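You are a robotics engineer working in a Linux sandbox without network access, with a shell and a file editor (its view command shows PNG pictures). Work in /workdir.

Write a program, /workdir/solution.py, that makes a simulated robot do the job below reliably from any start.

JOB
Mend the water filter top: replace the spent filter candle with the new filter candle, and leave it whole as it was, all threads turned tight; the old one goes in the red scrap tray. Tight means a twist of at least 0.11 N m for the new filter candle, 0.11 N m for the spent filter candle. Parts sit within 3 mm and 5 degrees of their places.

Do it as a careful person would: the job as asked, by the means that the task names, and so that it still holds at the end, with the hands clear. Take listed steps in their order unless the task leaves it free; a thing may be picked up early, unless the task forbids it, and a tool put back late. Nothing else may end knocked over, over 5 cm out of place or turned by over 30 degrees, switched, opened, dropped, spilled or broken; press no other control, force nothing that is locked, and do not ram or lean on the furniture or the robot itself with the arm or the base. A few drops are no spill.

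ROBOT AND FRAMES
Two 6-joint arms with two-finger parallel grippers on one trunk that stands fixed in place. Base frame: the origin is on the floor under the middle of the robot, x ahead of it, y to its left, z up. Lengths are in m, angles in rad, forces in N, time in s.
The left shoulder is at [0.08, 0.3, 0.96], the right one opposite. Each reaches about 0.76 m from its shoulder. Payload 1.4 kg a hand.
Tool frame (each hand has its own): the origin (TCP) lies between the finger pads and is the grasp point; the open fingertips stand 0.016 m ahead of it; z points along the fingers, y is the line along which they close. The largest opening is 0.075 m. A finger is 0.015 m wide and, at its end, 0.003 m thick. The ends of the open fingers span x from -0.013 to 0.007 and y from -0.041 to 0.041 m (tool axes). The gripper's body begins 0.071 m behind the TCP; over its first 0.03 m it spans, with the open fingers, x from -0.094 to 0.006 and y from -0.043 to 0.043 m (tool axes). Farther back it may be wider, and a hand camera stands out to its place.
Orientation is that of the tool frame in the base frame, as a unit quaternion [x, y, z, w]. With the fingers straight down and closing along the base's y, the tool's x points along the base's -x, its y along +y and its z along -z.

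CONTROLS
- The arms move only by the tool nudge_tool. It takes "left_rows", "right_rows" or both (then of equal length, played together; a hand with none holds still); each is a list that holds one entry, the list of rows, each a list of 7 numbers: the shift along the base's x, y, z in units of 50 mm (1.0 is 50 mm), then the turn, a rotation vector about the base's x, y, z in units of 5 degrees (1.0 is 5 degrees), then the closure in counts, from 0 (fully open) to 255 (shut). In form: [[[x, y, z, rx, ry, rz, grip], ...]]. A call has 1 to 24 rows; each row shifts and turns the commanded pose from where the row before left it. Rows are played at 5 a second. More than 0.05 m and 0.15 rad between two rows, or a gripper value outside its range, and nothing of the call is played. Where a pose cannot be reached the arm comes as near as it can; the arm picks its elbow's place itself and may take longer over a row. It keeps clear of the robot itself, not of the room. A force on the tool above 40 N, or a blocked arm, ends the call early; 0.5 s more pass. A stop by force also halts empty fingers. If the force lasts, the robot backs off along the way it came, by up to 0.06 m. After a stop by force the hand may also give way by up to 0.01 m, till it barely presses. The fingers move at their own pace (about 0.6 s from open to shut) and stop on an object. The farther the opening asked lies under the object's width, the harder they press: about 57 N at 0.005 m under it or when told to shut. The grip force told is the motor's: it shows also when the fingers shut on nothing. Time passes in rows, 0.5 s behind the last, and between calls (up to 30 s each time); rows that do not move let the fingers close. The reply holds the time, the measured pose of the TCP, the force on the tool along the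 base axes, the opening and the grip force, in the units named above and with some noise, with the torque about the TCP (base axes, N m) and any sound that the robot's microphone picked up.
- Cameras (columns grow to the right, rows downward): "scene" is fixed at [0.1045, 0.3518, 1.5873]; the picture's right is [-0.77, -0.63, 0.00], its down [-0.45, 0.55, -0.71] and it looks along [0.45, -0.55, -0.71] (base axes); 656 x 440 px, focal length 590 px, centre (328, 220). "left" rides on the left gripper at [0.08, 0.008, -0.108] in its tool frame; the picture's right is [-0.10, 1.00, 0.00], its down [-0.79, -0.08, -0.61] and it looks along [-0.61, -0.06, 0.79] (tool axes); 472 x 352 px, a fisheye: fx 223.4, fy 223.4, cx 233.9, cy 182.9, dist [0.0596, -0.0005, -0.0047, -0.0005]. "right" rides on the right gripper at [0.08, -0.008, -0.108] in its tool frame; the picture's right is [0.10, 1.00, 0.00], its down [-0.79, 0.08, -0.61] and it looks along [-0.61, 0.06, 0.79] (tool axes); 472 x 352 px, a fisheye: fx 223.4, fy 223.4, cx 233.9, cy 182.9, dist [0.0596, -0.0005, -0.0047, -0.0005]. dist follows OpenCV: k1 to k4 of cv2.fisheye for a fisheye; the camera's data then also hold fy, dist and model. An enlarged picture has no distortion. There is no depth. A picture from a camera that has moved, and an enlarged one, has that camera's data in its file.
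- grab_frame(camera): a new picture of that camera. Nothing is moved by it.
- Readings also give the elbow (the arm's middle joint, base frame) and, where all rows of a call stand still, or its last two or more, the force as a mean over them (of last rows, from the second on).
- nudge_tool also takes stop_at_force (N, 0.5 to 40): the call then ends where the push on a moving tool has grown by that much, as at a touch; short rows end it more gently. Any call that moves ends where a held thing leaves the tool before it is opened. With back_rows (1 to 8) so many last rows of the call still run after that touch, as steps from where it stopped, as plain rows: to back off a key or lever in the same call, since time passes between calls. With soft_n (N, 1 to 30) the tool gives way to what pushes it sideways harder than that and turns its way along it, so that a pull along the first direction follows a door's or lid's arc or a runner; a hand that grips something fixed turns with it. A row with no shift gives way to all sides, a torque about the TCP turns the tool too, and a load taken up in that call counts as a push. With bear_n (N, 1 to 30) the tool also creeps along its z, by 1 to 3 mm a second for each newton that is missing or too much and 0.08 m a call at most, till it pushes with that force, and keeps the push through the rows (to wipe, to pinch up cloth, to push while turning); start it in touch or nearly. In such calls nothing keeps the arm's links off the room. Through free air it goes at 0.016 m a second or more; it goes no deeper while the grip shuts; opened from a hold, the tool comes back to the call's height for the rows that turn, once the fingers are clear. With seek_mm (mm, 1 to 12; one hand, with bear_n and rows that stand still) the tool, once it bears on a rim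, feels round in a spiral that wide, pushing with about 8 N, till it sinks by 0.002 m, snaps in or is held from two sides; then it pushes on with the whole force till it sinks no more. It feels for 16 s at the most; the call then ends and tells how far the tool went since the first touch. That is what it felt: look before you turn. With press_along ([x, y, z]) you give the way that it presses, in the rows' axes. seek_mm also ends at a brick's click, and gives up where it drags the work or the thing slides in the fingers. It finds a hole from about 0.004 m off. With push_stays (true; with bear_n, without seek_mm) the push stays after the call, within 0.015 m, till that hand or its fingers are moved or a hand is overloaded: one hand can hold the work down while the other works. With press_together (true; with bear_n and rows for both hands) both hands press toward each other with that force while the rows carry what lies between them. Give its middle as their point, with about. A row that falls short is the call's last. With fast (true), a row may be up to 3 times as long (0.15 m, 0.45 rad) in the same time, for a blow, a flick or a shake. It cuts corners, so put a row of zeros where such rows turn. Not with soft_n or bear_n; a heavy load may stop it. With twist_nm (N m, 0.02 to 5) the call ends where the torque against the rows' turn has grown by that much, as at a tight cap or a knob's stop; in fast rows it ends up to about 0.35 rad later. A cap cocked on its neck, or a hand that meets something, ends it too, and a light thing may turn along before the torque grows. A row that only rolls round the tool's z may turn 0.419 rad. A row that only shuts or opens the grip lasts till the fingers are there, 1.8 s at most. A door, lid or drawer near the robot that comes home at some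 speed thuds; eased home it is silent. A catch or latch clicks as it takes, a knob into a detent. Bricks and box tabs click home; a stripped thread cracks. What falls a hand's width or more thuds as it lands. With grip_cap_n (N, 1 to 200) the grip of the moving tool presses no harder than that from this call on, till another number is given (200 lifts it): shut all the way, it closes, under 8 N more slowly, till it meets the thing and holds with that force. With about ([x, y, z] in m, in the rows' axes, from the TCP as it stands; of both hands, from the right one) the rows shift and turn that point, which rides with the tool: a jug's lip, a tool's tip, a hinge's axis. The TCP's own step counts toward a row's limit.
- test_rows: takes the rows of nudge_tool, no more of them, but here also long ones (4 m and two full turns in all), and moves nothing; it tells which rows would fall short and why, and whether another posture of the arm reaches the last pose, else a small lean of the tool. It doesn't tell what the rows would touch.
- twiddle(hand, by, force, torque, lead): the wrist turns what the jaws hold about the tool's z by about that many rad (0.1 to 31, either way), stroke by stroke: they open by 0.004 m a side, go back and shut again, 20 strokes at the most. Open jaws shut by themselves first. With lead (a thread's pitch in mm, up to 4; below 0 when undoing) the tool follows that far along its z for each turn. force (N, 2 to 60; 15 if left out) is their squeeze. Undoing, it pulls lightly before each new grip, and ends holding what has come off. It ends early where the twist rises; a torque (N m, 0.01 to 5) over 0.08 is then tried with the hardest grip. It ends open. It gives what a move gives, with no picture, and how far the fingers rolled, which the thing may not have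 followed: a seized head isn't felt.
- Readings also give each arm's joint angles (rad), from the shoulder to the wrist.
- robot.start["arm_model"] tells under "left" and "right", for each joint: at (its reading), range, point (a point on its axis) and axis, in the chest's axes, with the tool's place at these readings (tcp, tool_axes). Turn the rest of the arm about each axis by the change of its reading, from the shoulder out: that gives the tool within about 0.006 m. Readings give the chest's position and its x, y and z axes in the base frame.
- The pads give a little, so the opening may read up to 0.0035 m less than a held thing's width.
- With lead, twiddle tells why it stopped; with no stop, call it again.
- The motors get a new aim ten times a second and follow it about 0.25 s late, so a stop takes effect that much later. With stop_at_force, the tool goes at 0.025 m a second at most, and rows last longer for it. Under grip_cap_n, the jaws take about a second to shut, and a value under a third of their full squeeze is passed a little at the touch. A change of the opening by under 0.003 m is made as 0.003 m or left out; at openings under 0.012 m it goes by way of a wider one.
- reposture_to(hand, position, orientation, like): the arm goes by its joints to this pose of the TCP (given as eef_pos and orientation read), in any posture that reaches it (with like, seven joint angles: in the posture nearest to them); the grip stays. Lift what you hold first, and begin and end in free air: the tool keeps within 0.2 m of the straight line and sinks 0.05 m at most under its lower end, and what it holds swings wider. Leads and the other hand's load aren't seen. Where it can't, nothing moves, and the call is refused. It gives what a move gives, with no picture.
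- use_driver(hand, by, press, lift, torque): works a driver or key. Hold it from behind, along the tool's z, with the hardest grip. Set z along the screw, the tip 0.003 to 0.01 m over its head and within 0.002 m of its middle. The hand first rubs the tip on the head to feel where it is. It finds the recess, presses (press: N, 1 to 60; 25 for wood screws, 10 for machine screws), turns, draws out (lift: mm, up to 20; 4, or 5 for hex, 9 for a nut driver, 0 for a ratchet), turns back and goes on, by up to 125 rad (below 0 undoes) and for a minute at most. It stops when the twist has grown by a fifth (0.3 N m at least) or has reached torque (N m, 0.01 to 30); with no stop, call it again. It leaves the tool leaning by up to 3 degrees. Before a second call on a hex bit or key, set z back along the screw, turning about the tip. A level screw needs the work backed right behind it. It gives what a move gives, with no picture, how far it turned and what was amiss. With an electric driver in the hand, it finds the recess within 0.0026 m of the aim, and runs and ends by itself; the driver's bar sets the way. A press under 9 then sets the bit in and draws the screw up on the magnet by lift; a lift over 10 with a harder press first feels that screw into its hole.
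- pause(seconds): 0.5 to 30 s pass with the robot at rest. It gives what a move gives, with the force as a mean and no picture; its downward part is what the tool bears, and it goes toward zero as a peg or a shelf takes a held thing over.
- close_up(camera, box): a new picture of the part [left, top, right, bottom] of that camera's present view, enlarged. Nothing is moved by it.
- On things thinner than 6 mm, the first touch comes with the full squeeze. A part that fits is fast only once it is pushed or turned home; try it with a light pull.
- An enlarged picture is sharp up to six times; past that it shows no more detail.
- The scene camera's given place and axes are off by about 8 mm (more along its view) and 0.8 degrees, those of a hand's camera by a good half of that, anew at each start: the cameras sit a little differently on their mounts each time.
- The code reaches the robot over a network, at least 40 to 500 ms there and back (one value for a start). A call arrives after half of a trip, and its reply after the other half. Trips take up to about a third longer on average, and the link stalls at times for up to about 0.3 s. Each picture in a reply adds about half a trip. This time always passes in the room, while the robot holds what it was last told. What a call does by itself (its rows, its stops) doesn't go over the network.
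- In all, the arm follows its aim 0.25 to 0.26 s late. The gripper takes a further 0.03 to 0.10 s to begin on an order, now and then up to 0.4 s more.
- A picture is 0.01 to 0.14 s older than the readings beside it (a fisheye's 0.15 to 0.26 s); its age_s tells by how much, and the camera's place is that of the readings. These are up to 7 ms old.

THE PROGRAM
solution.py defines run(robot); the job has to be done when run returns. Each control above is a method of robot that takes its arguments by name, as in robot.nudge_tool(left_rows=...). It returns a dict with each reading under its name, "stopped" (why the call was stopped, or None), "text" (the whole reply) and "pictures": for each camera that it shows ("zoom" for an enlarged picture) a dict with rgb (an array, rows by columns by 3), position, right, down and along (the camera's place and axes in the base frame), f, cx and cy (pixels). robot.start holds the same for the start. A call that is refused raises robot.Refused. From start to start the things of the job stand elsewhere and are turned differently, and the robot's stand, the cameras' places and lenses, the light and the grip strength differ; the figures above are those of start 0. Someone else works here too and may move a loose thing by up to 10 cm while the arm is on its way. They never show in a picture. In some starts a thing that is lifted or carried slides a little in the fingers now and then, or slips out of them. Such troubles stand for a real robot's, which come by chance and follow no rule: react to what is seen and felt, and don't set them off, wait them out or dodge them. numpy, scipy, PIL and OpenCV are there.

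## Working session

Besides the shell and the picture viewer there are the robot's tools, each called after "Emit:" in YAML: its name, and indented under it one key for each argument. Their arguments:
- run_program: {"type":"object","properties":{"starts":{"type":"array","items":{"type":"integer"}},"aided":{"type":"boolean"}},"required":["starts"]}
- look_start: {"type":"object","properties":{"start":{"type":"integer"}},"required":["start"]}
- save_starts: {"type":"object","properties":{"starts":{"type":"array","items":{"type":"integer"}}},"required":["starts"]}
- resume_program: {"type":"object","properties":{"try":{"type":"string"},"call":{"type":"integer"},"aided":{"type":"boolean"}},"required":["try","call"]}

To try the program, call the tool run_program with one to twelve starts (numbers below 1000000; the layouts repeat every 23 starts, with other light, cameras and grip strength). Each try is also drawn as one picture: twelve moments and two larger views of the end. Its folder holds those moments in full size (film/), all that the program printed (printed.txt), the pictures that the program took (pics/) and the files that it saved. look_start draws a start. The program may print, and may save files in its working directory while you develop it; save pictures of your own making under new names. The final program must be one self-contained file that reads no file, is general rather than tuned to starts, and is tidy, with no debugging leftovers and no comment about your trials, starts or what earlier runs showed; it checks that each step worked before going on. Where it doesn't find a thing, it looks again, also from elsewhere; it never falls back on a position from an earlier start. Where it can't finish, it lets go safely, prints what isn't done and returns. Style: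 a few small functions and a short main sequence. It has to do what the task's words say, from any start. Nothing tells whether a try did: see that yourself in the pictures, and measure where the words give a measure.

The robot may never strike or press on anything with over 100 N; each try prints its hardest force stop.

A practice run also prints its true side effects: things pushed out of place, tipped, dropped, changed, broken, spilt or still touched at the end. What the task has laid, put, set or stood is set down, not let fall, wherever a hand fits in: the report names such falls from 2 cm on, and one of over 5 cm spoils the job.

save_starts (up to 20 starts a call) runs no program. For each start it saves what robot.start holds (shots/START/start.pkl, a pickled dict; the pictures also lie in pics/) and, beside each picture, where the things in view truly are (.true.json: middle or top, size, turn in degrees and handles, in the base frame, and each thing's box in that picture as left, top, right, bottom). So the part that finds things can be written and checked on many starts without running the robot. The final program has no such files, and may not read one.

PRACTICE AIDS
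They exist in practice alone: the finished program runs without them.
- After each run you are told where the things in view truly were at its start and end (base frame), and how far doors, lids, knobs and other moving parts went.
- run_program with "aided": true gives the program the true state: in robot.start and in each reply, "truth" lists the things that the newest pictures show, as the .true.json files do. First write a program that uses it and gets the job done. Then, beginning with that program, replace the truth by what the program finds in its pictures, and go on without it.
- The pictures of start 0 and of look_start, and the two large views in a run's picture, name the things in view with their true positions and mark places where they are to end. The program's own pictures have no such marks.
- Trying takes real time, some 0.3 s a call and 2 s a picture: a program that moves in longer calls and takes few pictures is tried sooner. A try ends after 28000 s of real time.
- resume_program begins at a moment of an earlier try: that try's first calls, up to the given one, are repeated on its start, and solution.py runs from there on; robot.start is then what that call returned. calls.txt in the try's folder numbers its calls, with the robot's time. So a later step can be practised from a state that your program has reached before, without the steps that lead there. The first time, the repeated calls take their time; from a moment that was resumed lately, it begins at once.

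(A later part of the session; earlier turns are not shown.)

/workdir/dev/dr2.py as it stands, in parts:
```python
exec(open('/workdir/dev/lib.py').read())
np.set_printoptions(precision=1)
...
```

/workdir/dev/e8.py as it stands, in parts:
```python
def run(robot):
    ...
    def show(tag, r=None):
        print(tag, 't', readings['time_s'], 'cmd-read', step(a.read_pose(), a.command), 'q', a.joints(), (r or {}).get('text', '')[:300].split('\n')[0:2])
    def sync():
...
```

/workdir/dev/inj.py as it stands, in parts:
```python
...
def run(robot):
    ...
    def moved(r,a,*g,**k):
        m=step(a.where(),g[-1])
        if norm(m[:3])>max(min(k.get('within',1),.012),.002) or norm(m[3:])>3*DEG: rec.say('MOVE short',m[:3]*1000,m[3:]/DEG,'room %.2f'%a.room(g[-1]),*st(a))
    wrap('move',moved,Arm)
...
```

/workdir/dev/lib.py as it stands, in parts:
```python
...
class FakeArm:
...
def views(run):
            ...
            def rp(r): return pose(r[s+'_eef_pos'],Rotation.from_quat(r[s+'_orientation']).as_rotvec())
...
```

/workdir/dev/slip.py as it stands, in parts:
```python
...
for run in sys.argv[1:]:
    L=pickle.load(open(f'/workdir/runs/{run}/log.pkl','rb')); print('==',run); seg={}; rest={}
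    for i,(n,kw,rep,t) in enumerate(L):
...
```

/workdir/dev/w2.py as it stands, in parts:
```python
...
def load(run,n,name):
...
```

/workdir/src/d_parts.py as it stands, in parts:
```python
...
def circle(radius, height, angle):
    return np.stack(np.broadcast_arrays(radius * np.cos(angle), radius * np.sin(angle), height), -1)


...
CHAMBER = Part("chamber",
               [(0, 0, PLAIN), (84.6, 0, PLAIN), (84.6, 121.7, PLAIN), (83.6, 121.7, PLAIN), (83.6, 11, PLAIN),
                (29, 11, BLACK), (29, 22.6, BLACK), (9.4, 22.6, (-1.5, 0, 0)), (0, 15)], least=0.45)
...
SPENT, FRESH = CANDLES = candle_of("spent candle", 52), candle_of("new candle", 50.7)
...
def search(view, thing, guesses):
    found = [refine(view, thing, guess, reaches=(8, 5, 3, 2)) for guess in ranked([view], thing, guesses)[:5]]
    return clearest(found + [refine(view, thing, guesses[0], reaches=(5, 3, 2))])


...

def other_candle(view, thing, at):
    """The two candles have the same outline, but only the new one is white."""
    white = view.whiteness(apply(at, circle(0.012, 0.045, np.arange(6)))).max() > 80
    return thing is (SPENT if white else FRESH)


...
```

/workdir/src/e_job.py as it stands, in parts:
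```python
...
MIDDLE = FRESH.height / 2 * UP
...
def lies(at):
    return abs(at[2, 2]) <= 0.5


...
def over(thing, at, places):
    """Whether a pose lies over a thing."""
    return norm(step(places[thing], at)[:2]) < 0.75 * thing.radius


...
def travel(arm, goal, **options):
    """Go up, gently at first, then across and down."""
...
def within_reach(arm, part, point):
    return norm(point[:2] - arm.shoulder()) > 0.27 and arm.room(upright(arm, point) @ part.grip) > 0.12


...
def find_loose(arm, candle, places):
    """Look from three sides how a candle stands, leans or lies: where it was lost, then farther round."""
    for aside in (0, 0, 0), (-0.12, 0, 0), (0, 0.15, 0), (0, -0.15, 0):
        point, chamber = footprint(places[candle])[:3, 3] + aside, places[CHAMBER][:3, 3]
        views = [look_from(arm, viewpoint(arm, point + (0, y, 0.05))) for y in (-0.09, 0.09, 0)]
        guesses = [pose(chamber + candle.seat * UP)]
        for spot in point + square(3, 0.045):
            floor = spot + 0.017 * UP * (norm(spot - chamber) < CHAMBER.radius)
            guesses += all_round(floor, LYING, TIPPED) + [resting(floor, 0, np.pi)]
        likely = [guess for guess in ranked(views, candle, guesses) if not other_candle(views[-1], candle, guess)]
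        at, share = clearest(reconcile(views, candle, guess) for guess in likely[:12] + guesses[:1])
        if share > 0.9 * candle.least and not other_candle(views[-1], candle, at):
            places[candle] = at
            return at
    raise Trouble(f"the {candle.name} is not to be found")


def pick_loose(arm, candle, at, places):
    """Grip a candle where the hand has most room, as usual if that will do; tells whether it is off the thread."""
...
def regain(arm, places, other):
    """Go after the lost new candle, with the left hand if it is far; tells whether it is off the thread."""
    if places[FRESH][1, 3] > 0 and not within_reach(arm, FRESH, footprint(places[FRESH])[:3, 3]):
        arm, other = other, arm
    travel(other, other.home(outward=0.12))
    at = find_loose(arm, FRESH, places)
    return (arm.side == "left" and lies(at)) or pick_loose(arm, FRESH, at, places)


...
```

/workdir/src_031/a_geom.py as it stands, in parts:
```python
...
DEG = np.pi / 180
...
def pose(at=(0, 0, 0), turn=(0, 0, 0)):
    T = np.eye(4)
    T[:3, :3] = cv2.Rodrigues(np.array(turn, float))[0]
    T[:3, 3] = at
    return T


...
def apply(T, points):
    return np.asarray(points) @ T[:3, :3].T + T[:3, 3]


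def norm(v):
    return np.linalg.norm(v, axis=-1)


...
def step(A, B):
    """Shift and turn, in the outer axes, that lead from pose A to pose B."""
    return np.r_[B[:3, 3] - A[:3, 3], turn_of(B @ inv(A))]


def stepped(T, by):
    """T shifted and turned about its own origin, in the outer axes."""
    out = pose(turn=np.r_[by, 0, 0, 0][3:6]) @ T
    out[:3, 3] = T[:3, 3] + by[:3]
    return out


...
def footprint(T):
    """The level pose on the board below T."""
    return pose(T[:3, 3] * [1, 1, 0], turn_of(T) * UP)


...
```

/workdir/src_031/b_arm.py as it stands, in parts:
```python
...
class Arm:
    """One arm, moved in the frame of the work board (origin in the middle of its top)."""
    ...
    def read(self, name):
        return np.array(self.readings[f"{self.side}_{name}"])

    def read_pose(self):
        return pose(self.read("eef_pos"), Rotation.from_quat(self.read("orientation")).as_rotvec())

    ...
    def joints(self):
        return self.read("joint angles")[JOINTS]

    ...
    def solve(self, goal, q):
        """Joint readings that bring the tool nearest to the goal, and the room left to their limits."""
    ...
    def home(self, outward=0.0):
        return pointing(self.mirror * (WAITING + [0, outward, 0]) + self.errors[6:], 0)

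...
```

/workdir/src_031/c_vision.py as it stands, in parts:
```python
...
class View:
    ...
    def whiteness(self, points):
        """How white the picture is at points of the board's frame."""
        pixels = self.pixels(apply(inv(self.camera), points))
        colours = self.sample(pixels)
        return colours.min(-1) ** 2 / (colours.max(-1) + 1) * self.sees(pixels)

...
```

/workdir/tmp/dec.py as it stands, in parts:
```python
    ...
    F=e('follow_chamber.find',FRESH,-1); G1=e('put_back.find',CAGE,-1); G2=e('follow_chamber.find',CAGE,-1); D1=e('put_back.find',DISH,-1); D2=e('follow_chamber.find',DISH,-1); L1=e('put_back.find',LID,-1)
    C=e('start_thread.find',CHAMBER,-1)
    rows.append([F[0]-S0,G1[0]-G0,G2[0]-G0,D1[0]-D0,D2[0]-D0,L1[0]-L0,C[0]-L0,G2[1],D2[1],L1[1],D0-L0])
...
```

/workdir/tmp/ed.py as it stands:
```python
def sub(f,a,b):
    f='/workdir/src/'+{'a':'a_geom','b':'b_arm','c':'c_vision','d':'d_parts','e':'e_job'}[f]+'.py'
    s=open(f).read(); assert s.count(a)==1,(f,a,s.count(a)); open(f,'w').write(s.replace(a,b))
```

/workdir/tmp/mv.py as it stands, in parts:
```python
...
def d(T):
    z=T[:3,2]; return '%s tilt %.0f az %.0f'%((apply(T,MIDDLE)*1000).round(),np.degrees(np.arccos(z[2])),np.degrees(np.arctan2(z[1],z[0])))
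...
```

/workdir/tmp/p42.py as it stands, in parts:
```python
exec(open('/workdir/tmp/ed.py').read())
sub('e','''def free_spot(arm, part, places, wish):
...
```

View /workdir/runs/033_start421/film.png

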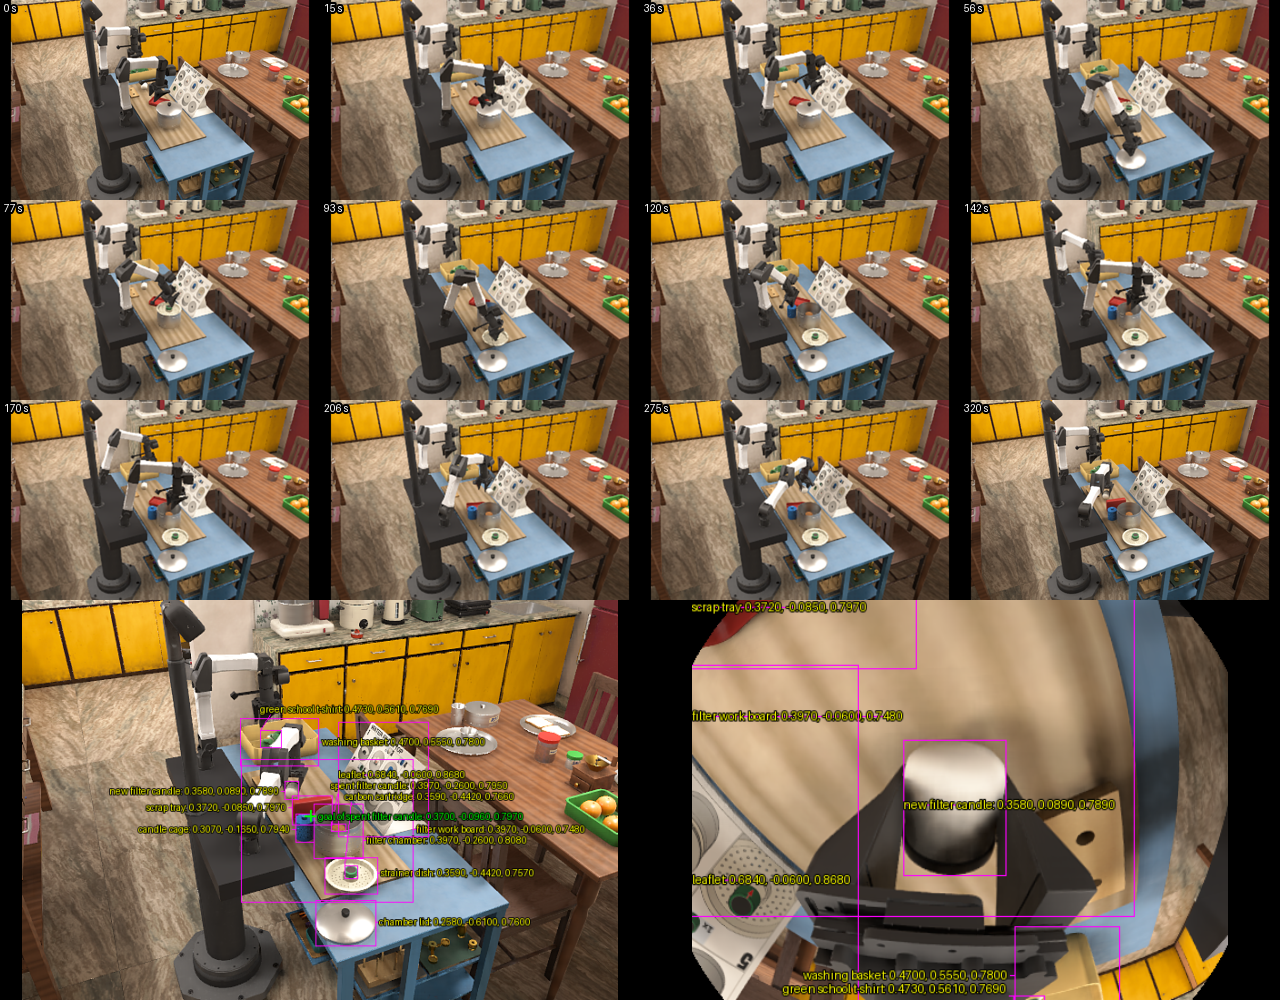

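```bash
cd /workdir; python3 - <<'E'
import pickle,numpy as np
np.set_printoptions(precision=3,suppress=True,linewidth=200)
L=pickle.load(open('runs/033_start421/log.pkl','rb'))
for i in range(160,182):
    n,kw,rep,t=L[i]
    r=kw.get('right_rows')
    print(i,n,len(r[0]) if r else '',(np.sum(r[0],0)[:6]*[50,50,50,5,5,5]).round() if r else '',np.array(rep.get('right_eef_pos',[])),np.array(rep.get('right_joint angles',[])),np.array(rep.get('right_contact_force',[])),rep['stopped'],[l[:150] for l in rep['text'].split('\n') if not l.startswith(('left','right','time','chest'))][:2])
E
echo; grep -E "start_thread|BACK|withdraw" runs/033_start434/dev.txt | grep -v reconcile | sed -n '/INJECT/,$p' | cut -c1-175 | sed 's/start_thread\.//' | head -22
```

```text
160 nudge_tool 3 [-1. -6. -8. -1.  0.  0.] [0.571 0.091 0.795] [ 0.648  1.21   0.     0.796  0.483  1.332 -0.981] [0.3 0.7 1.1] None []
161 nudge_tool 3 [ 1.  1. 18.  1. -0. -1.] [0.569 0.089 0.794] [ 0.646  1.208  0.     0.799  0.492  1.335 -0.976] [ 3.7  2.2 -0.1] None []
162 nudge_tool 3 [-1.  6.  6.  1. -0.  1.] [0.568 0.09  0.796] [ 0.648  1.204  0.     0.794  0.503  1.332 -0.974] [ 0.4  0.7 -0.2] None []
163 nudge_tool 1 [ 0.  0.  0. -0. -0. -0.] [0.569 0.09  0.799] [ 0.649  1.203  0.     0.791  0.503  1.339 -0.972] [-3.  -3.  -0.4] None []
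164 nudge_tool 15 [ -4.  -5. 178.   3.  -5.  -1.] [0.547 0.071 0.913] [ 0.648  1.108  0.     0.485  0.979  1.346 -0.958] [-13.9 -10.   -8.3] None []
165 nudge_tool 3 [-16. -15. -72.  -6.   8.  -0.] [0.541 0.067 0.893] [ 0.648  1.134  0.     0.49   1.004  1.342 -0.956] [ 0.6  0.7 -0.4] None []
166 nudge_tool 3 [-4. -5. 31.  0. -0. -1.] [0.526 0.053 0.898] [ 0.646  1.124  0.     0.464  1.114  1.351 -0.953] [-19.6 -14.5  -9.1] None []
167 nudge_tool 6 [-13. -11.  57.   1.  -2.  -1.] [0.501 0.035 0.919] [ 0.648  0.988  0.     0.623  1.155  1.349 -0.949] [ 4.9  4.2 -0.6] None []
168 nudge_tool 3 [-20. -12. -62.  -6.   8.   1.] [0.482 0.022 0.875] [ 0.648  1.026  0.     0.702  1.173  1.344 -0.951] [-5.8 -3.5 -1.6] None []
169 nudge_tool 7 [-27. -19. -30.  -6.   9.   1.] [0.468 0.011 0.841] [ 0.648  1.162  0.     0.564  1.316  1.344 -0.962] [-4.3 -3.7 -2.2] None []
170 nudge_tool 3 [-13. -11. -60.  -5.   6.   0.] [0.47  0.013 0.787] [ 0.648  1.295  0.     0.513  1.276  1.346 -0.963] [-7.6 -4.9 -0.1] None []
171 nudge_tool 9 [ -4.  -5. 131.   5.  -8.  -2.] [ 0.449 -0.005  0.905] [ 0.648  0.969  0.     0.679  1.384  1.354 -0.946] [3.1 1.6 0.1] None []
172 nudge_tool 3 [-15. -11. -67.  -5.   7.   1.] [ 0.427 -0.02   0.849] [ 0.648  1.047  0.     0.764  1.386  1.351 -0.951] [-0.2  0.1 -1. ] None []
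173 nudge_tool 7 [-25. -21. -35.  -7.   8.   0.] [ 0.426 -0.023  0.812] [ 0.648  1.143  0.     0.738  1.375  1.358 -0.958] [-6.4 -5.   0.2] None []
174 nudge_tool 3 [  3.   3. -58.  -1.   2.   0.] [ 0.428 -0.011  0.777] [ 0.653  1.253  0.     0.66   1.342  1.323 -0.935] [-12.2  -7.1  10.4] None []
175 nudge_tool 11 [-10.   9. 147.   9.  -8.  -3.] [ 0.403 -0.028  0.891] [ 0.653  0.894  0.     0.887  1.415  1.316 -0.915] [ 3.4  1.9 -0.2] None []
176 nudge_tool 3 [-13. -13. -68.  -5.   7.   1.] [ 0.381 -0.044  0.835] [ 0.651  0.99   0.     0.97   1.401  1.309 -0.925] [-0.5  0.4 -0.6] None []
177 nudge_tool 7 [-27. -21. -33.  -6.   9.   0.] [ 0.375 -0.048  0.805] [ 0.648  1.077  0.     0.953  1.407  1.295 -0.942] [1.1 0.9 5.5] None []
178 nudge_tool 3 [ -1.   1. -53.  -1.   2.   1.] [ 0.375 -0.04   0.774] [ 0.648  1.178  0.     0.888  1.388  1.264 -0.92 ] [4.5 1.3 2.9] stopped in row 3 (right hand): the force on the tool passed its limit at 40 N (the readings are from after the stop); the commanded pose is now the measured one ['stops so far: 1, the hardest at 40 N', 'stopped in row 3 (right hand): the force on the tool passed its limit at 40 N (the readings are from after the stop); the commanded pose is now the me']
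179 nudge_tool 23 [-30. 153.  36.  -1. -23. -33.] [0.343 0.107 0.807] [ 0.965  1.267  0.     0.499  1.311  1.567 -0.031] [-2.6 -3.4 -1.1] None ['stops so far: 1, the hardest at 40 N']
180 nudge_tool 10 [  2. -13.  -5.  -3.   0.  -1.] [0.342 0.097 0.803] [ 0.96   1.286  0.     0.487  1.347  1.588 -0.026] [-2.3 -3.9 -0.7] None ['stops so far: 1, the hardest at 40 N']
181 nudge_tool 10 [-7.  2. -2. -0.  1.  0.] [0.341 0.101 0.799] [ 0.965  1.306  0.     0.459  1.349  1.583 -0.023] [ 0.2  0.5 -0.6] None ['stops so far: 1, the hardest at 40 N']

143 202 hand_over INJECT 10 12
144 206 hand_over !! None ['heard: thud']
145 207 hand_over FELL T[167.  53.  27.] y165 t95
145 207  BACK right injected slip
147 210  BACK left injected slip
177 307 regain.pick_loose.pick SEE new can 0.46 [-273.9  104.6   26.6] tilt az-94 el24 T[167.  53.  27.] y165 t95 
182 316  BACK right the fingers missed the new candle
182 316  BACK left the fingers missed the new candle
231 462  BACK right the new candle lies out of reach
231 462  BACK left the new candle lies out of reach
256 548  BACK right the new candle lies out of reach
256 548  BACK left the new candle lies out of reach
313 763 regain.pick_loose.pick.travel MOVE short [4.4 3.2 3.4] [-6.6  8.5  3. ] room -0.20 at [-182.    67.7   78.6] miss [-0.7 -0.1  0.9] e [ 0.  -0.2  0.2 -0.1 
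315 764 regain.pick_loose.pick SEE new can 0.34 [-209.7   88.3   22.3] tilt az-89 el9 T[167.  53.  27.] y165 t95 
322 774 regain.pick_loose.pick.close_on MOVE short [ 0.  -0.2 -4.2] [-3.3  4.3  1.3] room -0.09 at [-205.6   73.1   35.6] miss [-2.1 -1.8 -4.9] e [ 0.   0.8 -0.1 
325 780  BACK right the fingers missed the new candle
325 780  BACK left the fingers missed the new candle
```

```bash
cd /workdir; python3 - <<'E'
import pickle,numpy as np
np.set_printoptions(precision=2,suppress=True,linewidth=200)
L=pickle.load(open('runs/033_start421/log.pkl','rb'))
for i in (164,166):
    n,kw,rep,t=L[i]; print(rep['text']); print(np.array(kw['right_rows'][0])[:,:6]*[50,50,50,5,5,5]); print(rep['time_s']-L[i-1][2]['time_s'])
E
python3 - <<'E'
import pickle,glob,collections,re
C=collections.Counter()
for f in sorted(glob.glob('/workdir/runs/03[0-3]*/log.pkl')):
    for n,kw,rep,t in pickle.load(open(f,'rb'))[1:]:
        for l in rep.get('text','').split('\n'):
            if not re.match(r'(left|right)_|time_s|chest|picture|scene|truth',l): C[re.sub(r'[-\d.]+','#',l)[:170]]+=1
for k,v in C.most_common(25): print(v,k)
E
```

```text
time_s: 267.6
left_eef_pos: [0.2968, 0.4162, 1.0199]
left_orientation: [-0.026, 1.0, -0.004, 0.0]
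left_contact_force: [-0.4, -0.7, -0.3]
left_torque: [-0.01, 0.0, -0.03]
left_finger_gap: 0.0633
left_grasp_force: 0.0
left_joint angles: [-0.403, 0.138, 0.0, 1.52, 1.489, 1.562, -0.353]
left_elbow: [0.1121, 0.322, 1.2219]
right_eef_pos: [0.5472, 0.0714, 0.913]
right_orientation: [0.708, -0.64, -0.064, -0.292]
right_contact_force: [-13.9, -10.0, -8.3]
right_torque: [-0.01, -0.04, -0.01]
right_finger_gap: 0.0522
right_grasp_force: 26.5
right_joint angles: [0.648, 1.108, 0.0, 0.485, 0.979, 1.346, -0.958]
right_elbow: [0.2642, -0.145, 1.078]
right joints allow a turn about the tool's z of: [0.0, -1.047]
chest position: [-0.0, 0.0001, 0.9601]
chest axes: [[1.0, 0.0, 0.0], [0.0, 1.0, 0.0], [0.0, 0.0, 1.0]]
[[  1.89  -3.04  -0.71  -0.31  -0.18   0.14]
 [ -0.13  -0.08  22.33   0.02  -0.06  -0.03]
 [ -0.13  -0.08  22.32   0.02  -0.06  -0.03]
 [  1.    -1.3   -0.02  -0.36  -0.27  -0.32]
 [ -0.12  -0.07  22.33   0.02  -0.05  -0.03]
 [ -2.59  -1.96 -19.12  -1.07   1.42   0.  ]
 [  0.42   0.34  22.32   0.02  -0.06  -0.03]
 [ -0.4   -0.01  -0.15   0.17   0.28  -0.45]
 [ -0.07  -0.01  22.38   0.48  -0.62  -0.1 ]
 [  1.49   1.12  19.1    1.07  -1.42   0.  ]
 [ -1.06  -0.74  22.34   0.91  -1.14  -0.15]
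 [ -1.81   2.38   0.    -0.     0.     0.27]
 [ -1.15  -0.82  22.27   1.02  -1.25  -0.16]
 [ -1.23  -0.88  22.18   1.13  -1.37  -0.17]
 [  0.     0.     0.    -0.    -0.    -0.  ]]
5.300000000000011
time_s: 270.1
left_eef_pos: [0.2968, 0.4162, 1.0199]
left_orientation: [-0.026, 1.0, -0.004, 0.0]
left_contact_force: [-0.7, -0.8, 0.6]
left_torque: [-0.05, -0.01, -0.03]
left_finger_gap: 0.0633
left_grasp_force: 0.0
left_joint angles: [-0.403, 0.138, 0.0, 1.518, 1.489, 1.562, -0.353]
left_elbow: [0.1121, 0.322, 1.2219]
right_eef_pos: [0.5262, 0.0532, 0.8978]
right_orientation: [0.712, -0.659, -0.073, -0.23]
right_contact_force: [-19.6, -14.5, -9.1]
right_torque: [0.04, -0.03, 0.01]
right_finger_gap: 0.0522
right_grasp_force: 25.9
right_joint angles: [0.646, 1.124, 0.0, 0.464, 1.114, 1.351, -0.953]
right_elbow: [0.266, -0.1441, 1.0741]
right joints allow a turn about the tool's z of: [0.0, -1.047]
chest position: [-0.0, 0.0001, 0.9601]
chest axes: [[1.0, 0.0, 0.0], [0.0, 1.0, 0.0], [0.0, 0.0, 1.0]]
[[ 4.05  1.57 21.27  1.32 -2.08 -0.41]
 [-8.1  -6.12  9.65 -0.85  1.6  -0.24]
 [ 0.    0.    0.    0.    0.   -0.  ]]
1.3000000000000114
10768 right joints allow a turn about the tool's z of: [#, #]
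2556 taken
2031 left joints allow a turn about the tool's z of: [#, #]
56 stops so far: #, the hardest at # N
7 heard: thud
3 stopped in row # (left hand): the held thing left the tool; the commanded pose is now the measured one
3 the right forearm leant on something, up to # N
2 stopped in row # (right hand): the held thing left the tool; the commanded pose is now the measured one
1 stopped in row # (left hand): the force on the tool passed its limit at # N (the readings are from after the stop); the commanded pose is now the measured one
1 right hand out of reach, approached as far as the arm can: row # (row #: the arm would meet the other arm; short by # m and # rad)
1 stopped in row # (right hand): the force on the tool passed its limit at # N (the readings are from after the stop); the commanded pose is now the measured one
```

```bash
cd /workdir; python3 - <<'E'
exec(open('/workdir/dev/lib.py').read())
np.set_printoptions(precision=3)
L=pickle.load(open('runs/033_start421/log.pkl','rb'))
class R: start=L[0][2]
rd=dict(R.start); a=Arm(R,'right',rd); a.errors=np.zeros(9); C=a.read_pose()
for i,(n,kw,rep,t) in enumerate(L[1:],1):
    rd.update(rep)
    for r in kw.get('right_rows',[[]])[0]: C=stepped(C,np.array(r[:6])*np.repeat([.05,5*DEG],3))
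    if rep.get('stopped') and 'right' in rep['stopped']: C=a.read_pose()
    if 150<i<182 and n=='nudge_tool':
        q,room=a.solve(C,a.joints()); print(i,'cmd-read',step(a.read_pose(),C)[:3]*1000,'q',a.joints(),'qc',q,'room %.2f'%room, rep['time_s'])
import glob
for f in sorted(glob.glob('/workdir/runs/03[0-3]*/log.pkl')):
    for i,(n,kw,rep,t) in enumerate(pickle.load(open(f,'rb'))):
        for l in rep.get('text','').split('\n'):
            if 'leant' in l or 'out of reach' in l: print(f[14:26],i,l)
E
```

```text
152 cmd-read [ 0.19   0.955 -4.443] q [ 0.724  0.658  1.051  1.162  1.585 -0.021] qc [ 0.729  0.671  1.047  1.162  1.593 -0.014] room 0.32 247.2
153 cmd-read [ 2.451  0.523 10.42 ] q [ 0.621  1.014  1.047  0.482  1.325 -0.986] qc [ 0.619  0.992  1.057  0.473  1.324 -0.992] room 0.64 250.8
154 cmd-read [ 2.699 -0.867  5.156] q [ 0.62   0.967  1.056  0.48   1.33  -0.988] qc [ 0.618  0.955  1.063  0.47   1.337 -0.994] room 0.64 252.0
157 cmd-read [-0.552  1.361 -9.277] q [ 0.649  1.18   0.796  0.515  1.337 -0.97 ] qc [ 0.652  1.203  0.786  0.507  1.341 -0.965] room 0.37 255.0
158 cmd-read [  0.174  -0.004 -14.905] q [ 0.646  1.187  0.796  0.504  1.33  -0.976] qc [ 0.645  1.22   0.786  0.492  1.329 -0.981] room 0.37 256.2
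159 cmd-read [ -3.659  -3.309 -20.106] q [ 0.649  1.204  0.775  0.513  1.332 -0.972] qc [ 0.651  1.232  0.786  0.502  1.34  -0.967] room 0.37 257.4
160 cmd-read [ -5.487  -7.549 -20.389] q [ 0.648  1.21   0.796  0.483  1.332 -0.981] qc [ 0.645  1.233  0.812  0.489  1.341 -0.981] room 0.39 258.5
161 cmd-read [-3.119 -4.763 -1.63 ] q [ 0.646  1.208  0.799  0.492  1.335 -0.976] qc [ 0.645  1.199  0.811  0.509  1.342 -0.967] room 0.39 259.7
162 cmd-read [-2.81  -0.326  2.487] q [ 0.648  1.204  0.794  0.503  1.332 -0.974] qc [ 0.65   1.197  0.796  0.519  1.331 -0.966] room 0.38 260.9
163 cmd-read [-4.21  -0.226  0.187] q [ 0.649  1.203  0.791  0.503  1.339 -0.972] qc [ 0.65   1.197  0.796  0.519  1.331 -0.966] room 0.38 262.3
164 cmd-read [13.678 13.139 63.439] q [ 0.648  1.108  0.485  0.979  1.346 -0.958] qc [ 0.652  1.051  0.421  0.937  1.348 -0.954] room 0.00 267.6
165 cmd-read [ 3.981  2.712 11.71 ] q [ 0.648  1.134  0.49   1.004  1.342 -0.956] qc [ 0.648  1.116  0.493  0.986  1.349 -0.955] room 0.07 268.8
166 cmd-read [14.633 11.654 37.827] q [ 0.646  1.124  0.464  1.114  1.351 -0.953] qc [ 0.647  1.092  0.42   1.069  1.353 -0.945] room -0.00 270.1
167 cmd-read [26.869 19.386 73.618] q [ 0.648  0.988  0.623  1.155  1.349 -0.949] qc [ 0.647  0.978  0.42   1.144  1.357 -0.937] room -0.00 274.0
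168 cmd-read [25.31  19.952 55.736] q [ 0.648  1.026  0.702  1.173  1.344 -0.951] qc [ 0.649  0.983  0.601  1.132  1.345 -0.949] room 0.18 275.1
169 cmd-read [13.008 11.427 60.236] q [ 0.648  1.162  0.564  1.316  1.344 -0.962] qc [ 0.647  1.092  0.468  1.35   1.334 -0.96 ] room 0.05 277.1
170 cmd-read [-2.028 -1.18  53.573] q [ 0.648  1.295  0.513  1.276  1.346 -0.963] qc [ 0.648  1.162  0.565  1.316  1.344 -0.962] room 0.14 278.8
171 cmd-read [14.858 11.858 66.442] q [ 0.648  0.969  0.679  1.384  1.354 -0.946] qc [ 0.648  0.967  0.421  1.486  1.357 -0.935] room -0.00 282.4
172 cmd-read [20.878 15.575 55.927] q [ 0.648  1.047  0.764  1.386  1.351 -0.951] qc [ 0.648  0.969  0.679  1.384  1.354 -0.946] room 0.10 283.6
173 cmd-read [-2.836 -3.103 57.82 ] q [ 0.648  1.143  0.738  1.375  1.358 -0.958] qc [ 0.648  1.045  0.692  1.486  1.362 -0.955] room -0.00 285.6
174 cmd-read [ -1.813 -12.106  35.366] q [ 0.653  1.253  0.66   1.342  1.323 -0.935] qc [ 0.648  1.143  0.738  1.375  1.358 -0.958] room 0.11 287.3
175 cmd-read [12.813 13.567 68.467] q [ 0.653  0.894  0.887  1.415  1.316 -0.915] qc [ 0.658  0.825  0.724  1.486  1.317 -0.889] room -0.00 291.3
176 cmd-read [21.573 16.64  55.665] q [ 0.651  0.99   0.97   1.401  1.309 -0.925] qc [ 0.653  0.894  0.887  1.415  1.316 -0.915] room 0.07 292.4
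177 cmd-read [ 1.058 -0.454 53.404] q [ 0.648  1.077  0.953  1.407  1.295 -0.942] qc [ 0.646  0.964  0.937  1.486  1.301 -0.927] room -0.00 294.4
178 cmd-read [0. 0. 0.] q [ 0.648  1.178  0.888  1.388  1.264 -0.92 ] qc [ 0.648  1.178  0.888  1.388  1.265 -0.919] room 0.10 295.7
179 cmd-read [2.001 5.251 2.445] q [ 0.965  1.267  0.499  1.311  1.567 -0.031] qc [ 0.968  1.301  0.42   1.341  1.575 -0.015] room -0.00 301.2
180 cmd-read [4.613 3.053 1.864] q [ 0.96   1.286  0.487  1.347  1.588 -0.026] qc [ 0.959  1.314  0.42   1.371  1.6   -0.01 ] room -0.00 303.9
181 cmd-read [-1.415  0.718  3.253] q [ 0.965  1.306  0.459  1.349  1.583 -0.023] qc [ 0.969  1.319  0.42   1.379  1.587 -0.007] room -0.00 306.6
032_start406 103 the right forearm leant on something, up to 12 N
032_start406 104 the right forearm leant on something, up to 10 N
032_start406 105 the right forearm leant on something, up to 9 N
033_start416 343 right hand out of reach, approached as far as the arm can: row 5 (row 5: the arm would meet the other arm; short by 0.017 m and 0.035 rad)
```

```bash
cd /workdir; cat > tmp/t6.py <<'E'
exec(open('/workdir/dev/lib.py').read())
np.set_printoptions(precision=1)
for f in sorted(glob.glob('/workdir/runs/0[23][0-9]*/log.pkl')):
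    if f[14:17]<'024': continue
    L=pickle.load(open(f,'rb')); rd=dict(L[0][2]); out=[]
    for h in('left','right'):
        rd=dict(L[0][2]); rp=lambda:pose(rd[h+'_eef_pos'],Rotation.from_quat(rd[h+'_orientation']).as_rotvec()); C=rp(); D=[]; I=[]; E=[]
        for i,(n,kw,rep,t) in enumerate(L[1:],1):
            rd.update(rep)
            for r in kw.get(h+'_rows',[[]])[0]: C=stepped(C,np.array(r[:6])*np.repeat([.05,5*DEG],3))
            if h+'_rows' in kw and (rep.get('stopped') or 'out of reach' in rep['text']): C=rp()
            if h+'_rows' in kw: D.append(step(rp(),C)[:3]*1000); I.append(i); E.append(rd[h+'_joint angles'][3])
        D=np.array(D)
        if len(D)<12: continue
        M=np.array([np.median(D[k:k+9],0) for k in range(len(D)-8)]); k=M[:,2].argmax(); k2=norm(M[:,:2]).argmax()
        out.append('%s z%.0f@%d xy%.0f elbow%.2f'%(h[0],M[k,2],I[k],norm(M[k2,:2]),min(E)))
    print(f[14:26],*out)
E
python3 tmp/t6.py | awk '{m=0; for(i=1;i<=NF;i++){ if($i ~ /^z/){v=substr($i,2)+0; if(v>m)m=v}}; print m, $0}' | sort -rn | head -14
```

```text
58 033_start421 l z4@125 xy2 elbow1.45 r z58@167 xy19 elbow0.42
26 030_start204 l z1@233 xy2 elbow0.60 r z26@267 xy30 elbow0.57
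26 030_start203 l z10@227 xy3 elbow0.76 r z26@266 xy28 elbow0.82
25 031_start311 l z4@203 xy3 elbow0.74 r z25@259 xy35 elbow0.64
25 025_start187 l z8@215 xy5 elbow0.51 r z25@251 xy26 elbow0.65
25 024_start43/ l z2@215 xy2 elbow0.60 r z25@272 xy15 elbow0.61
24 031_start305 l z2@235 xy2 elbow0.79 r z24@265 xy28 elbow0.36
24 031_start296 l z5@237 xy1 elbow0.81 r z24@273 xy35 elbow0.76
24 030_start219 l z5@216 xy4 elbow0.48 r z24@260 xy33 elbow0.50
21 025_start188 l z5@208 xy3 elbow0.58 r z21@269 xy27 elbow0.34
19 030_start212 l z4@216 xy2 elbow0.64 r z19@254 xy31 elbow0.67
19 025_start191 l z5@230 xy2 elbow1.47 r z19@266 xy32 elbow0.90
17 030_start199 l z7@225 xy2 elbow1.14 r z17@255 xy30 elbow0.49
15 030_start209 l z2@272 xy2 elbow0.95 r z15@182 xy28 elbow0.49
```

```bash
cd /workdir; cat > tmp/t7.py <<'E'
exec(open('/workdir/dev/lib.py').read())
np.set_printoptions(precision=1)
run,lo,hi=sys.argv[1],int(sys.argv[2]),int(sys.argv[3])
L=pickle.load(open(f'runs/{run}/log.pkl','rb'))
class R: start=L[0][2]
rd=dict(R.start); a=Arm(R,'right',rd); a.errors=np.zeros(9); C=a.read_pose()
tags={int(l.split()[0]):l.split()[2] for l in open(f'runs/{run}/dev.txt')}
for i,(n,kw,rep,t) in enumerate(L[1:],1):
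    rd.update(rep)
    for r in kw.get('right_rows',[[]])[0]: C=stepped(C,np.array(r[:6])*np.repeat([.05,5*DEG],3))
    if rep.get('stopped') and 'right' in rep['stopped']: C=a.read_pose()
    if lo<i<hi and 'right_rows' in kw:
        q,room=a.solve(C,a.joints()); print(i,len(kw['right_rows'][0]),'cmd-read',step(a.read_pose(),C)[:3]*1000,'dq',(q-a.joints())/DEG,'q',(a.joints()/DEG).round(),'F',a.read('contact_force'),tags.get(i,'')[-40:])
E
python3 tmp/t7.py 030_start204 245 285
```

```text
248 4 cmd-read [-0.2  0.2 -5.9] dq [ 0.2  0.4  0.4 -0.5  0.4  0.1] q [ 23.  12. 106.  20.  61.  26.] F [-0.6 -0.7  0. ] 
249 1 cmd-read [-1.2  1.1 -4.7] dq [ 0.2  0.4  0.4 -0.5  0.   0.3] q [ 23.  12. 106.  20.  61.  26.] F [-0.7 -0.6  0.8] start_thread.hand_over.pick
254 12 cmd-read [ 4.7 -1.5  1. ] dq [ 0.1  1.  -1.6  0.3  0.3 -0.1] q [ -9.  28.  74.  58.  85. -15.] F [-3.5  0.7  0.1] 
255 3 cmd-read [ 4.1 -1.6  0.9] dq [-0.2  0.5 -0.7 -0.3 -0.6 -0.4] q [-10.  29.  72.  59.  84. -16.] F [-3.4  0.6  0.5] 
256 3 cmd-read [3.4 2.3 6.7] dq [ 0.4 -0.9 -0.1 -0.6  0.2  0.4] q [ -9.  29.  73.  58.  85. -15.] F [ 2.6 -1.5  0. ] 
259 8 cmd-read [3.4 0.1 5.1] dq [ 0.  -1.   0.7 -1.4  0.2  0.4] q [ 5. 41. 66. 53. 90. -2.] F [ 2.9 -0.7  0.5] 
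262 7 cmd-read [ 3.6  0.6 -4.4] dq [ 0.1  1.2 -0.9 -0.3  0.4  0. ] q [ 5. 43. 76. 40. 91. -1.] F [-0.3  0.2  0.9] 
263 3 cmd-read [6.7 1.1 2.8] dq [ 0.2  0.5 -1.3 -0.3  0.2 -0.3] q [ 5. 45. 75. 41. 91. -2.] F [-1.  -0.7  0. ] 
264 3 cmd-read [ 9.5  3.2 15.2] dq [ 0.2 -1.2 -1.  -0.5 -0.3 -0.1] q [ 5. 45. 75. 41. 90. -2.] F [-0.3  1.  -0.4] 
265 3 cmd-read [3.1 2.  9.6] dq [ 0.3 -1.  -0.3  0.1  0.2  0.3] q [ 5. 44. 75. 41. 91. -2.] F [ 2.3  0.1 -0.2] 
266 4 cmd-read [ 1.1  2.9 -5.1] dq [ 0.2  0.5  0.4 -1.1 -0.3  0.3] q [ 5. 45. 76. 39. 91. -2.] F [ 1.1 -0.3  0. ] start_thread.insert
267 3 cmd-read [5.2 0.9 9.3] dq [ 0.1 -1.2  0.2 -0.8  0.1  0.3] q [ 6. 45. 76. 39. 91. -2.] F [ 0.2 -0.3 -0.1] 
268 3 cmd-read [4.3 0.  8.6] dq [-0.2 -1.3  0.5 -0.9 -0.4 -0.1] q [ 5. 45. 76. 39. 91. -1.] F [ 1.  -0.2  0.4] start_thread
269 15 cmd-read [ -3.9   1.5 -18. ] dq [ 0.   2.5 -0.5  0.2 -0.5  0.8] q [  7.  56.  55.  69. 110.  90.] F [-2.9 -1.3  4.4] start_thread.twist
270 2 cmd-read [3.5 1.1 2.9] dq [-0.  -0.2 -0.2 -0.5 -0.1 -0.1] q [  7.  56.  55.  69. 110.  90.] F [ 4.1  0.5 -0.2] start_thread.comes_off
271 3 cmd-read [ 9.3  1.3 26.1] dq [-0.  -1.9 -2.6  1.5 -0.  -0.2] q [  7.  56.  55.  70. 109.  90.] F [-2.3 -0.3 -2.1] start_thread.comes_off
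273 4 cmd-read [10.2  0.6 27.1] dq [ 0.1 -2.2 -2.   0.5  0.3 -0.2] q [  7.  56.  49.  77. 109.  90.] F [-1.7  0.2 -2.2] 
274 3 cmd-read [11.5  1.9 33.7] dq [ 0.2 -3.  -2.2  0.5  0.4 -0.1] q [  7.  56.  49.  77. 109.  89.] F [-2.  -0.1 -2. ] 
275 2 cmd-read [12.3  1.5 39.4] dq [ 0.1 -3.6 -2.3  0.5  0.4 -0.1] q [  7.  56.  48.  77. 109.  89.] F [ 1.1  0.6 -1.7] 
276 2 cmd-read [10.   0.3 36.5] dq [ 0.1 -3.7 -1.4 -0.   0.5 -0. ] q [  7.  56.  47.  78. 109.  89.] F [ 5.6  0.1 -1.4] 
279 6 cmd-read [  6.4   1.5 -11. ] dq [ 0.2  1.   0.6 -2.7  0.3 -0.1] q [  7.  56.  56.  71. 110.  89.] F [-2.4  0.1  5.8] start_thread
280 1 cmd-read [  7.1   1.2 -11.8] dq [ 0.2  1.1  0.6 -2.9  0.4 -0.2] q [  7.  56.  56.  71. 109.  90.] F [-1.5 -0.7 -0.9] 
281 4 cmd-read [ 3.1  0.3 10. ] dq [ 0.  -0.3 -1.7  1.   0.2 -0.2] q [  7.  54.  51.  76. 110.  89.] F [-0.2 -0.4 -1.1] 
282 21 cmd-read [-1.5 -1.3  5. ] dq [-0.3 -0.5 -0.1  0.5 -0.3 -0.3] q [ 4. 44. 47. 75. 88. -3.] F [3.2 0.5 0.8] 
283 3 cmd-read [ 3.   2.5 -4.1] dq [ 0.3  0.9 -0.7 -0.3  0.3  0.4] q [ 5. 45. 46. 75. 90. -2.] F [-3.8 -0.7 -1.4] 
```

```bash
cd /workdir; cat > tmp/t8.py <<'E'
exec(open('/workdir/dev/lib.py').read())
np.set_printoptions(precision=0)
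import re
for d in sorted(glob.glob('/workdir/runs/0[23][0-9]*')):
    if d[14:17]<'026' or not glob.glob(d+'/dev.txt'): continue
    G={}
    for l in open(d+'/dev.txt'):
        if 'find_loose' in l and 'reconcile' in l:
            w=l.split(); m=re.search(r'SEE (\S+ ?\S*) (\d\.\d\d) \[(.*?)\].*? T\[(.*?)\] y\S+ t(\d+)',l)
            if m: G.setdefault(w[0],[]).append((float(m[2]),np.array(m[3].split(),float),np.array(m[4].split(),float),m[5],m[1][:3]))
    out=[]
    for k,g in G.items():
        c=[(np.mean([x[0] for x in g[i+6:i+9]]),g[i+8]) for i in range(0,len(g)-8,9)]
        s,x=max(c,key=lambda e:e[0]); e=norm(x[1]-x[2]); out.append('%.2f%s'%(s,'' if e<16 else '(X%s)'%x[1][:2]))
    if out: print(d[14:26],x[4],'t'+x[3],*out[:7])
E
python3 tmp/t8.py
```

```text
026_start0 spe t0 0.74
026_start1 spe t29 0.78 0.73 0.72
026_start10 new t0 0.80
026_start11 new t0 0.60
026_start2 spe t21 0.75 0.76 0.74
026_start3 spe t95 0.46(X[  -8. -196.]) 0.46(X[  -9. -196.])
026_start4 spe t22 0.77 0.73 0.69
026_start5 spe t22 0.56 0.66
026_start6 new t0 0.73
026_start7 new t22 0.74 0.78 0.70
026_start8 new t83 0.64 0.50 0.46(X[  23. -232.])
026_start9 new t95 0.72
027_start0 spe t22 0.71 0.71 0.73
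027_start1 spe t22 0.77
027_start10 new t95 0.83 0.85 0.84
027_start11 new t22 0.64 0.61 0.84
027_start2 spe t21 0.69 0.69 0.69
027_start3 spe t149 0.57 0.48 0.59 0.53
027_start4 spe t0 0.70
027_start5 spe t0 0.71
027_start6 new t22 0.55 0.77
027_start7 new t22 0.70 0.56 0.58
027_start8 new t101 0.65
027_start9 new t95 0.75
028_start0 spe t22 0.69
028_start1 spe t21 0.78
028_start10 new t92 0.44(X[  -8. -192.]) 0.51(X[-159.   14.]) 0.49(X[-218.  164.]) 0.60(X[-227.  116.]) 0.50(X[-225.  166.])
028_start11 new t34 0.64 0.55 0.66
028_start2 spe t18 0.69
028_start3 spe t95 0.77
028_start4 spe t0 0.78
028_start5 spe t60 0.51
028_start6 new t22 0.66 0.83
028_start7 new t22 0.76 0.78
028_start8 new t93 0.64 0.63 0.47(X[  -9. -204.]) 0.47(X[-122. -335.]) 0.67
028_start9 new t95 0.81
031_start319 new t175 0.37(X[-127.  243.]) 0.46(X[-207.  198.]) 0.43(X[-153.  383.]) 0.57 0.46(X[-130.  251.]) 0.44 0.33(X[-126.  376.])
032_start400 new t95 0.89
032_start401 new t173 0.46(X[-205.  164.]) 0.71
032_start402 new t22 0.82 0.89
032_start403 new t95 0.79
032_start404 new t95 0.84 0.72
032_start405 new t22 0.85 0.76
032_start406 new t95 0.73 0.74 0.73 0.75
032_start407 new t95 0.72
032_start408 new t95 0.90
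032_start409 new t95 0.91
032_start410 new t95 0.79
032_start411 new t95 0.87
033_start412 new t93 0.86 0.87
033_start413 new t93 0.79
033_start414 new t95 0.76
033_start415 new t95 0.83
033_start416 new t95 0.84 0.51(X[-202.  163.]) 0.47(X[-256.  234.]) 0.47(X[-210.  205.]) 0.41(X[-214.  360.]) 0.42(X[-260.  202.]) 0.48(X[-121.  257.])
033_start417 new t95 0.84
033_start418 new t95 0.79
033_start419 new t67 0.58(X[  -1. -201.]) 0.48(X[-122. -358.]) 0.50(X[  -3. -200.])
033_start420 new t95 0.82
033_start421 new t94 0.81
033_start429 new t20 0.52(X[  -1. -197.]) 0.45(X[ -97. -346.]) 0.42(X[ -27. -170.]) 0.47(X[ -69. -372.]) 0.51(X[  -0. -197.]) 0.45(X[-100. -346.]) 0.52(X[ -25. -171.])
033_start434 new t95 0.45(X[-206.  118.]) 0.56(X[-272.  101.]) 0.49(X[-268.  236.]) 0.49(X[-249.  103.]) 0.49(X[-216.  363.]) 0.50(X[-214.   86.]) 0.49(X[-223.  269.])
```

```bash
cd /workdir; cat > tmp/p43.py <<'E'
exec(open('/workdir/tmp/ed.py').read())
sub('d','''def other_candle(view, thing, at):
    """The two candles have the same outline, but only the new one is white."""
    white = view.whiteness(apply(at, circle(0.012, 0.045, np.arange(6)))).max() > 80
''','''def other_candle(views, thing, at):
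    """The two candles have the same outline, but only the new one is white."""
    white = np.max([view.whiteness(apply(at, circle(0.012, 0.045, np.arange(6)))) for view in views]) > 80
''')
sub('d','other_candle(view, thing, at):\n                far','other_candle([view], thing, at):\n                far')
sub('e','''    for aside in (0, 0, 0), (-0.12, 0, 0), (0, 0.15, 0), (0, -0.15, 0):''','''    for aside in (0, 0, 0), (0.15, 0, 0), (-0.12, 0, 0), (0, 0.15, 0), (0, -0.15, 0):''')
sub('e','other_candle(views[-1], candle, guess)','other_candle(views, candle, guess)')
sub('e','''        if share > 0.9 * candle.least and not other_candle(views[-1], candle, at):''','''        least = 0.5 if over(CHAMBER, at @ pose(MIDDLE), places) else 0.62  # the chamber's wall hides some of it
        if share > least and not other_candle(views, candle, at):''')
sub('e','''    """Go after the lost new candle, with the left hand if it is far; tells whether it is off the thread."""
    if places[FRESH][1, 3] > 0 and not within_reach(arm, FRESH, footprint(places[FRESH])[:3, 3]):
        arm, other = other, arm
    travel(other, other.home(outward=0.12))
    at = find_loose(arm, FRESH, places)
    return (arm.side == "left" and lies(at)) or pick_loose(arm, FRESH, at, places)
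''','''    """Go after the lost new candle, unless the left hand can fetch it; tells whether it is off the thread."""
    hands = None
    while hands != (hands := by_reach(places[FRESH], arm, other)):
        hand, idle = hands
        travel(idle, idle.home(outward=0.12))
        at = find_loose(hand, FRESH, places)
    return (hand is other and lies(at)) or pick_loose(hand, FRESH, at, places)
''')
E
python3 --version; python3 - <<'E'
exec(open('/workdir/dev/lib.py').read())
V=views('/workdir/runs/033_start416'); ks=[k for k in V if 'find_loose' in V[k].tag][:3]
T=pose((0.107,0.14,0.027))
for k in ks:
    v=V[k]; print(v.tag,v.whiteness(apply(T,circle(.012,0,np.arange(6)))).round())
ims=[cv2.resize(V[k].rgb,None,fx=1,fy=1) for k in [k for k in V if 'find_loose' in V[k].tag][:6]]
cv2.imwrite('/workdir/tmp/a.png',np.vstack([np.hstack(ims[:3]),np.hstack(ims[3:])])[...,::-1])
E
grep -m3 -n "0.8[0-9] \[" <(grep reconcile runs/033_start416/dev.txt) | cut -c1-200
```

```text
Python 3.13.15
175 start_thread.regain.find_loose right [187. 205. 189. 148. 124. 142.]
179 start_thread.regain.find_loose right [127. 149. 135. 107.  77.  90.]
183 start_thread.regain.find_loose right [  0.   0.   0.   0. 110. 128.]
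93:183 322 start_thread.regain.find_loose.clearest.reconcile SEE new can 0.83 [115.8 154.8  23.9] tilt az152 el-0 T[107. 140.  27.] y61 t95 
95:183 322 start_thread.regain.find_loose.clearest.reconcile SEE new can 0.87 [113.3 151.5  28. ] tilt az146 el2 T[107. 140.  27.] y61 t95 
96:183 322 start_thread.regain.find_loose.clearest.reconcile SEE new can 0.88 [112.3 151.4  26.9] tilt az146 el2 T[107. 140.  27.] y61 t95 
```

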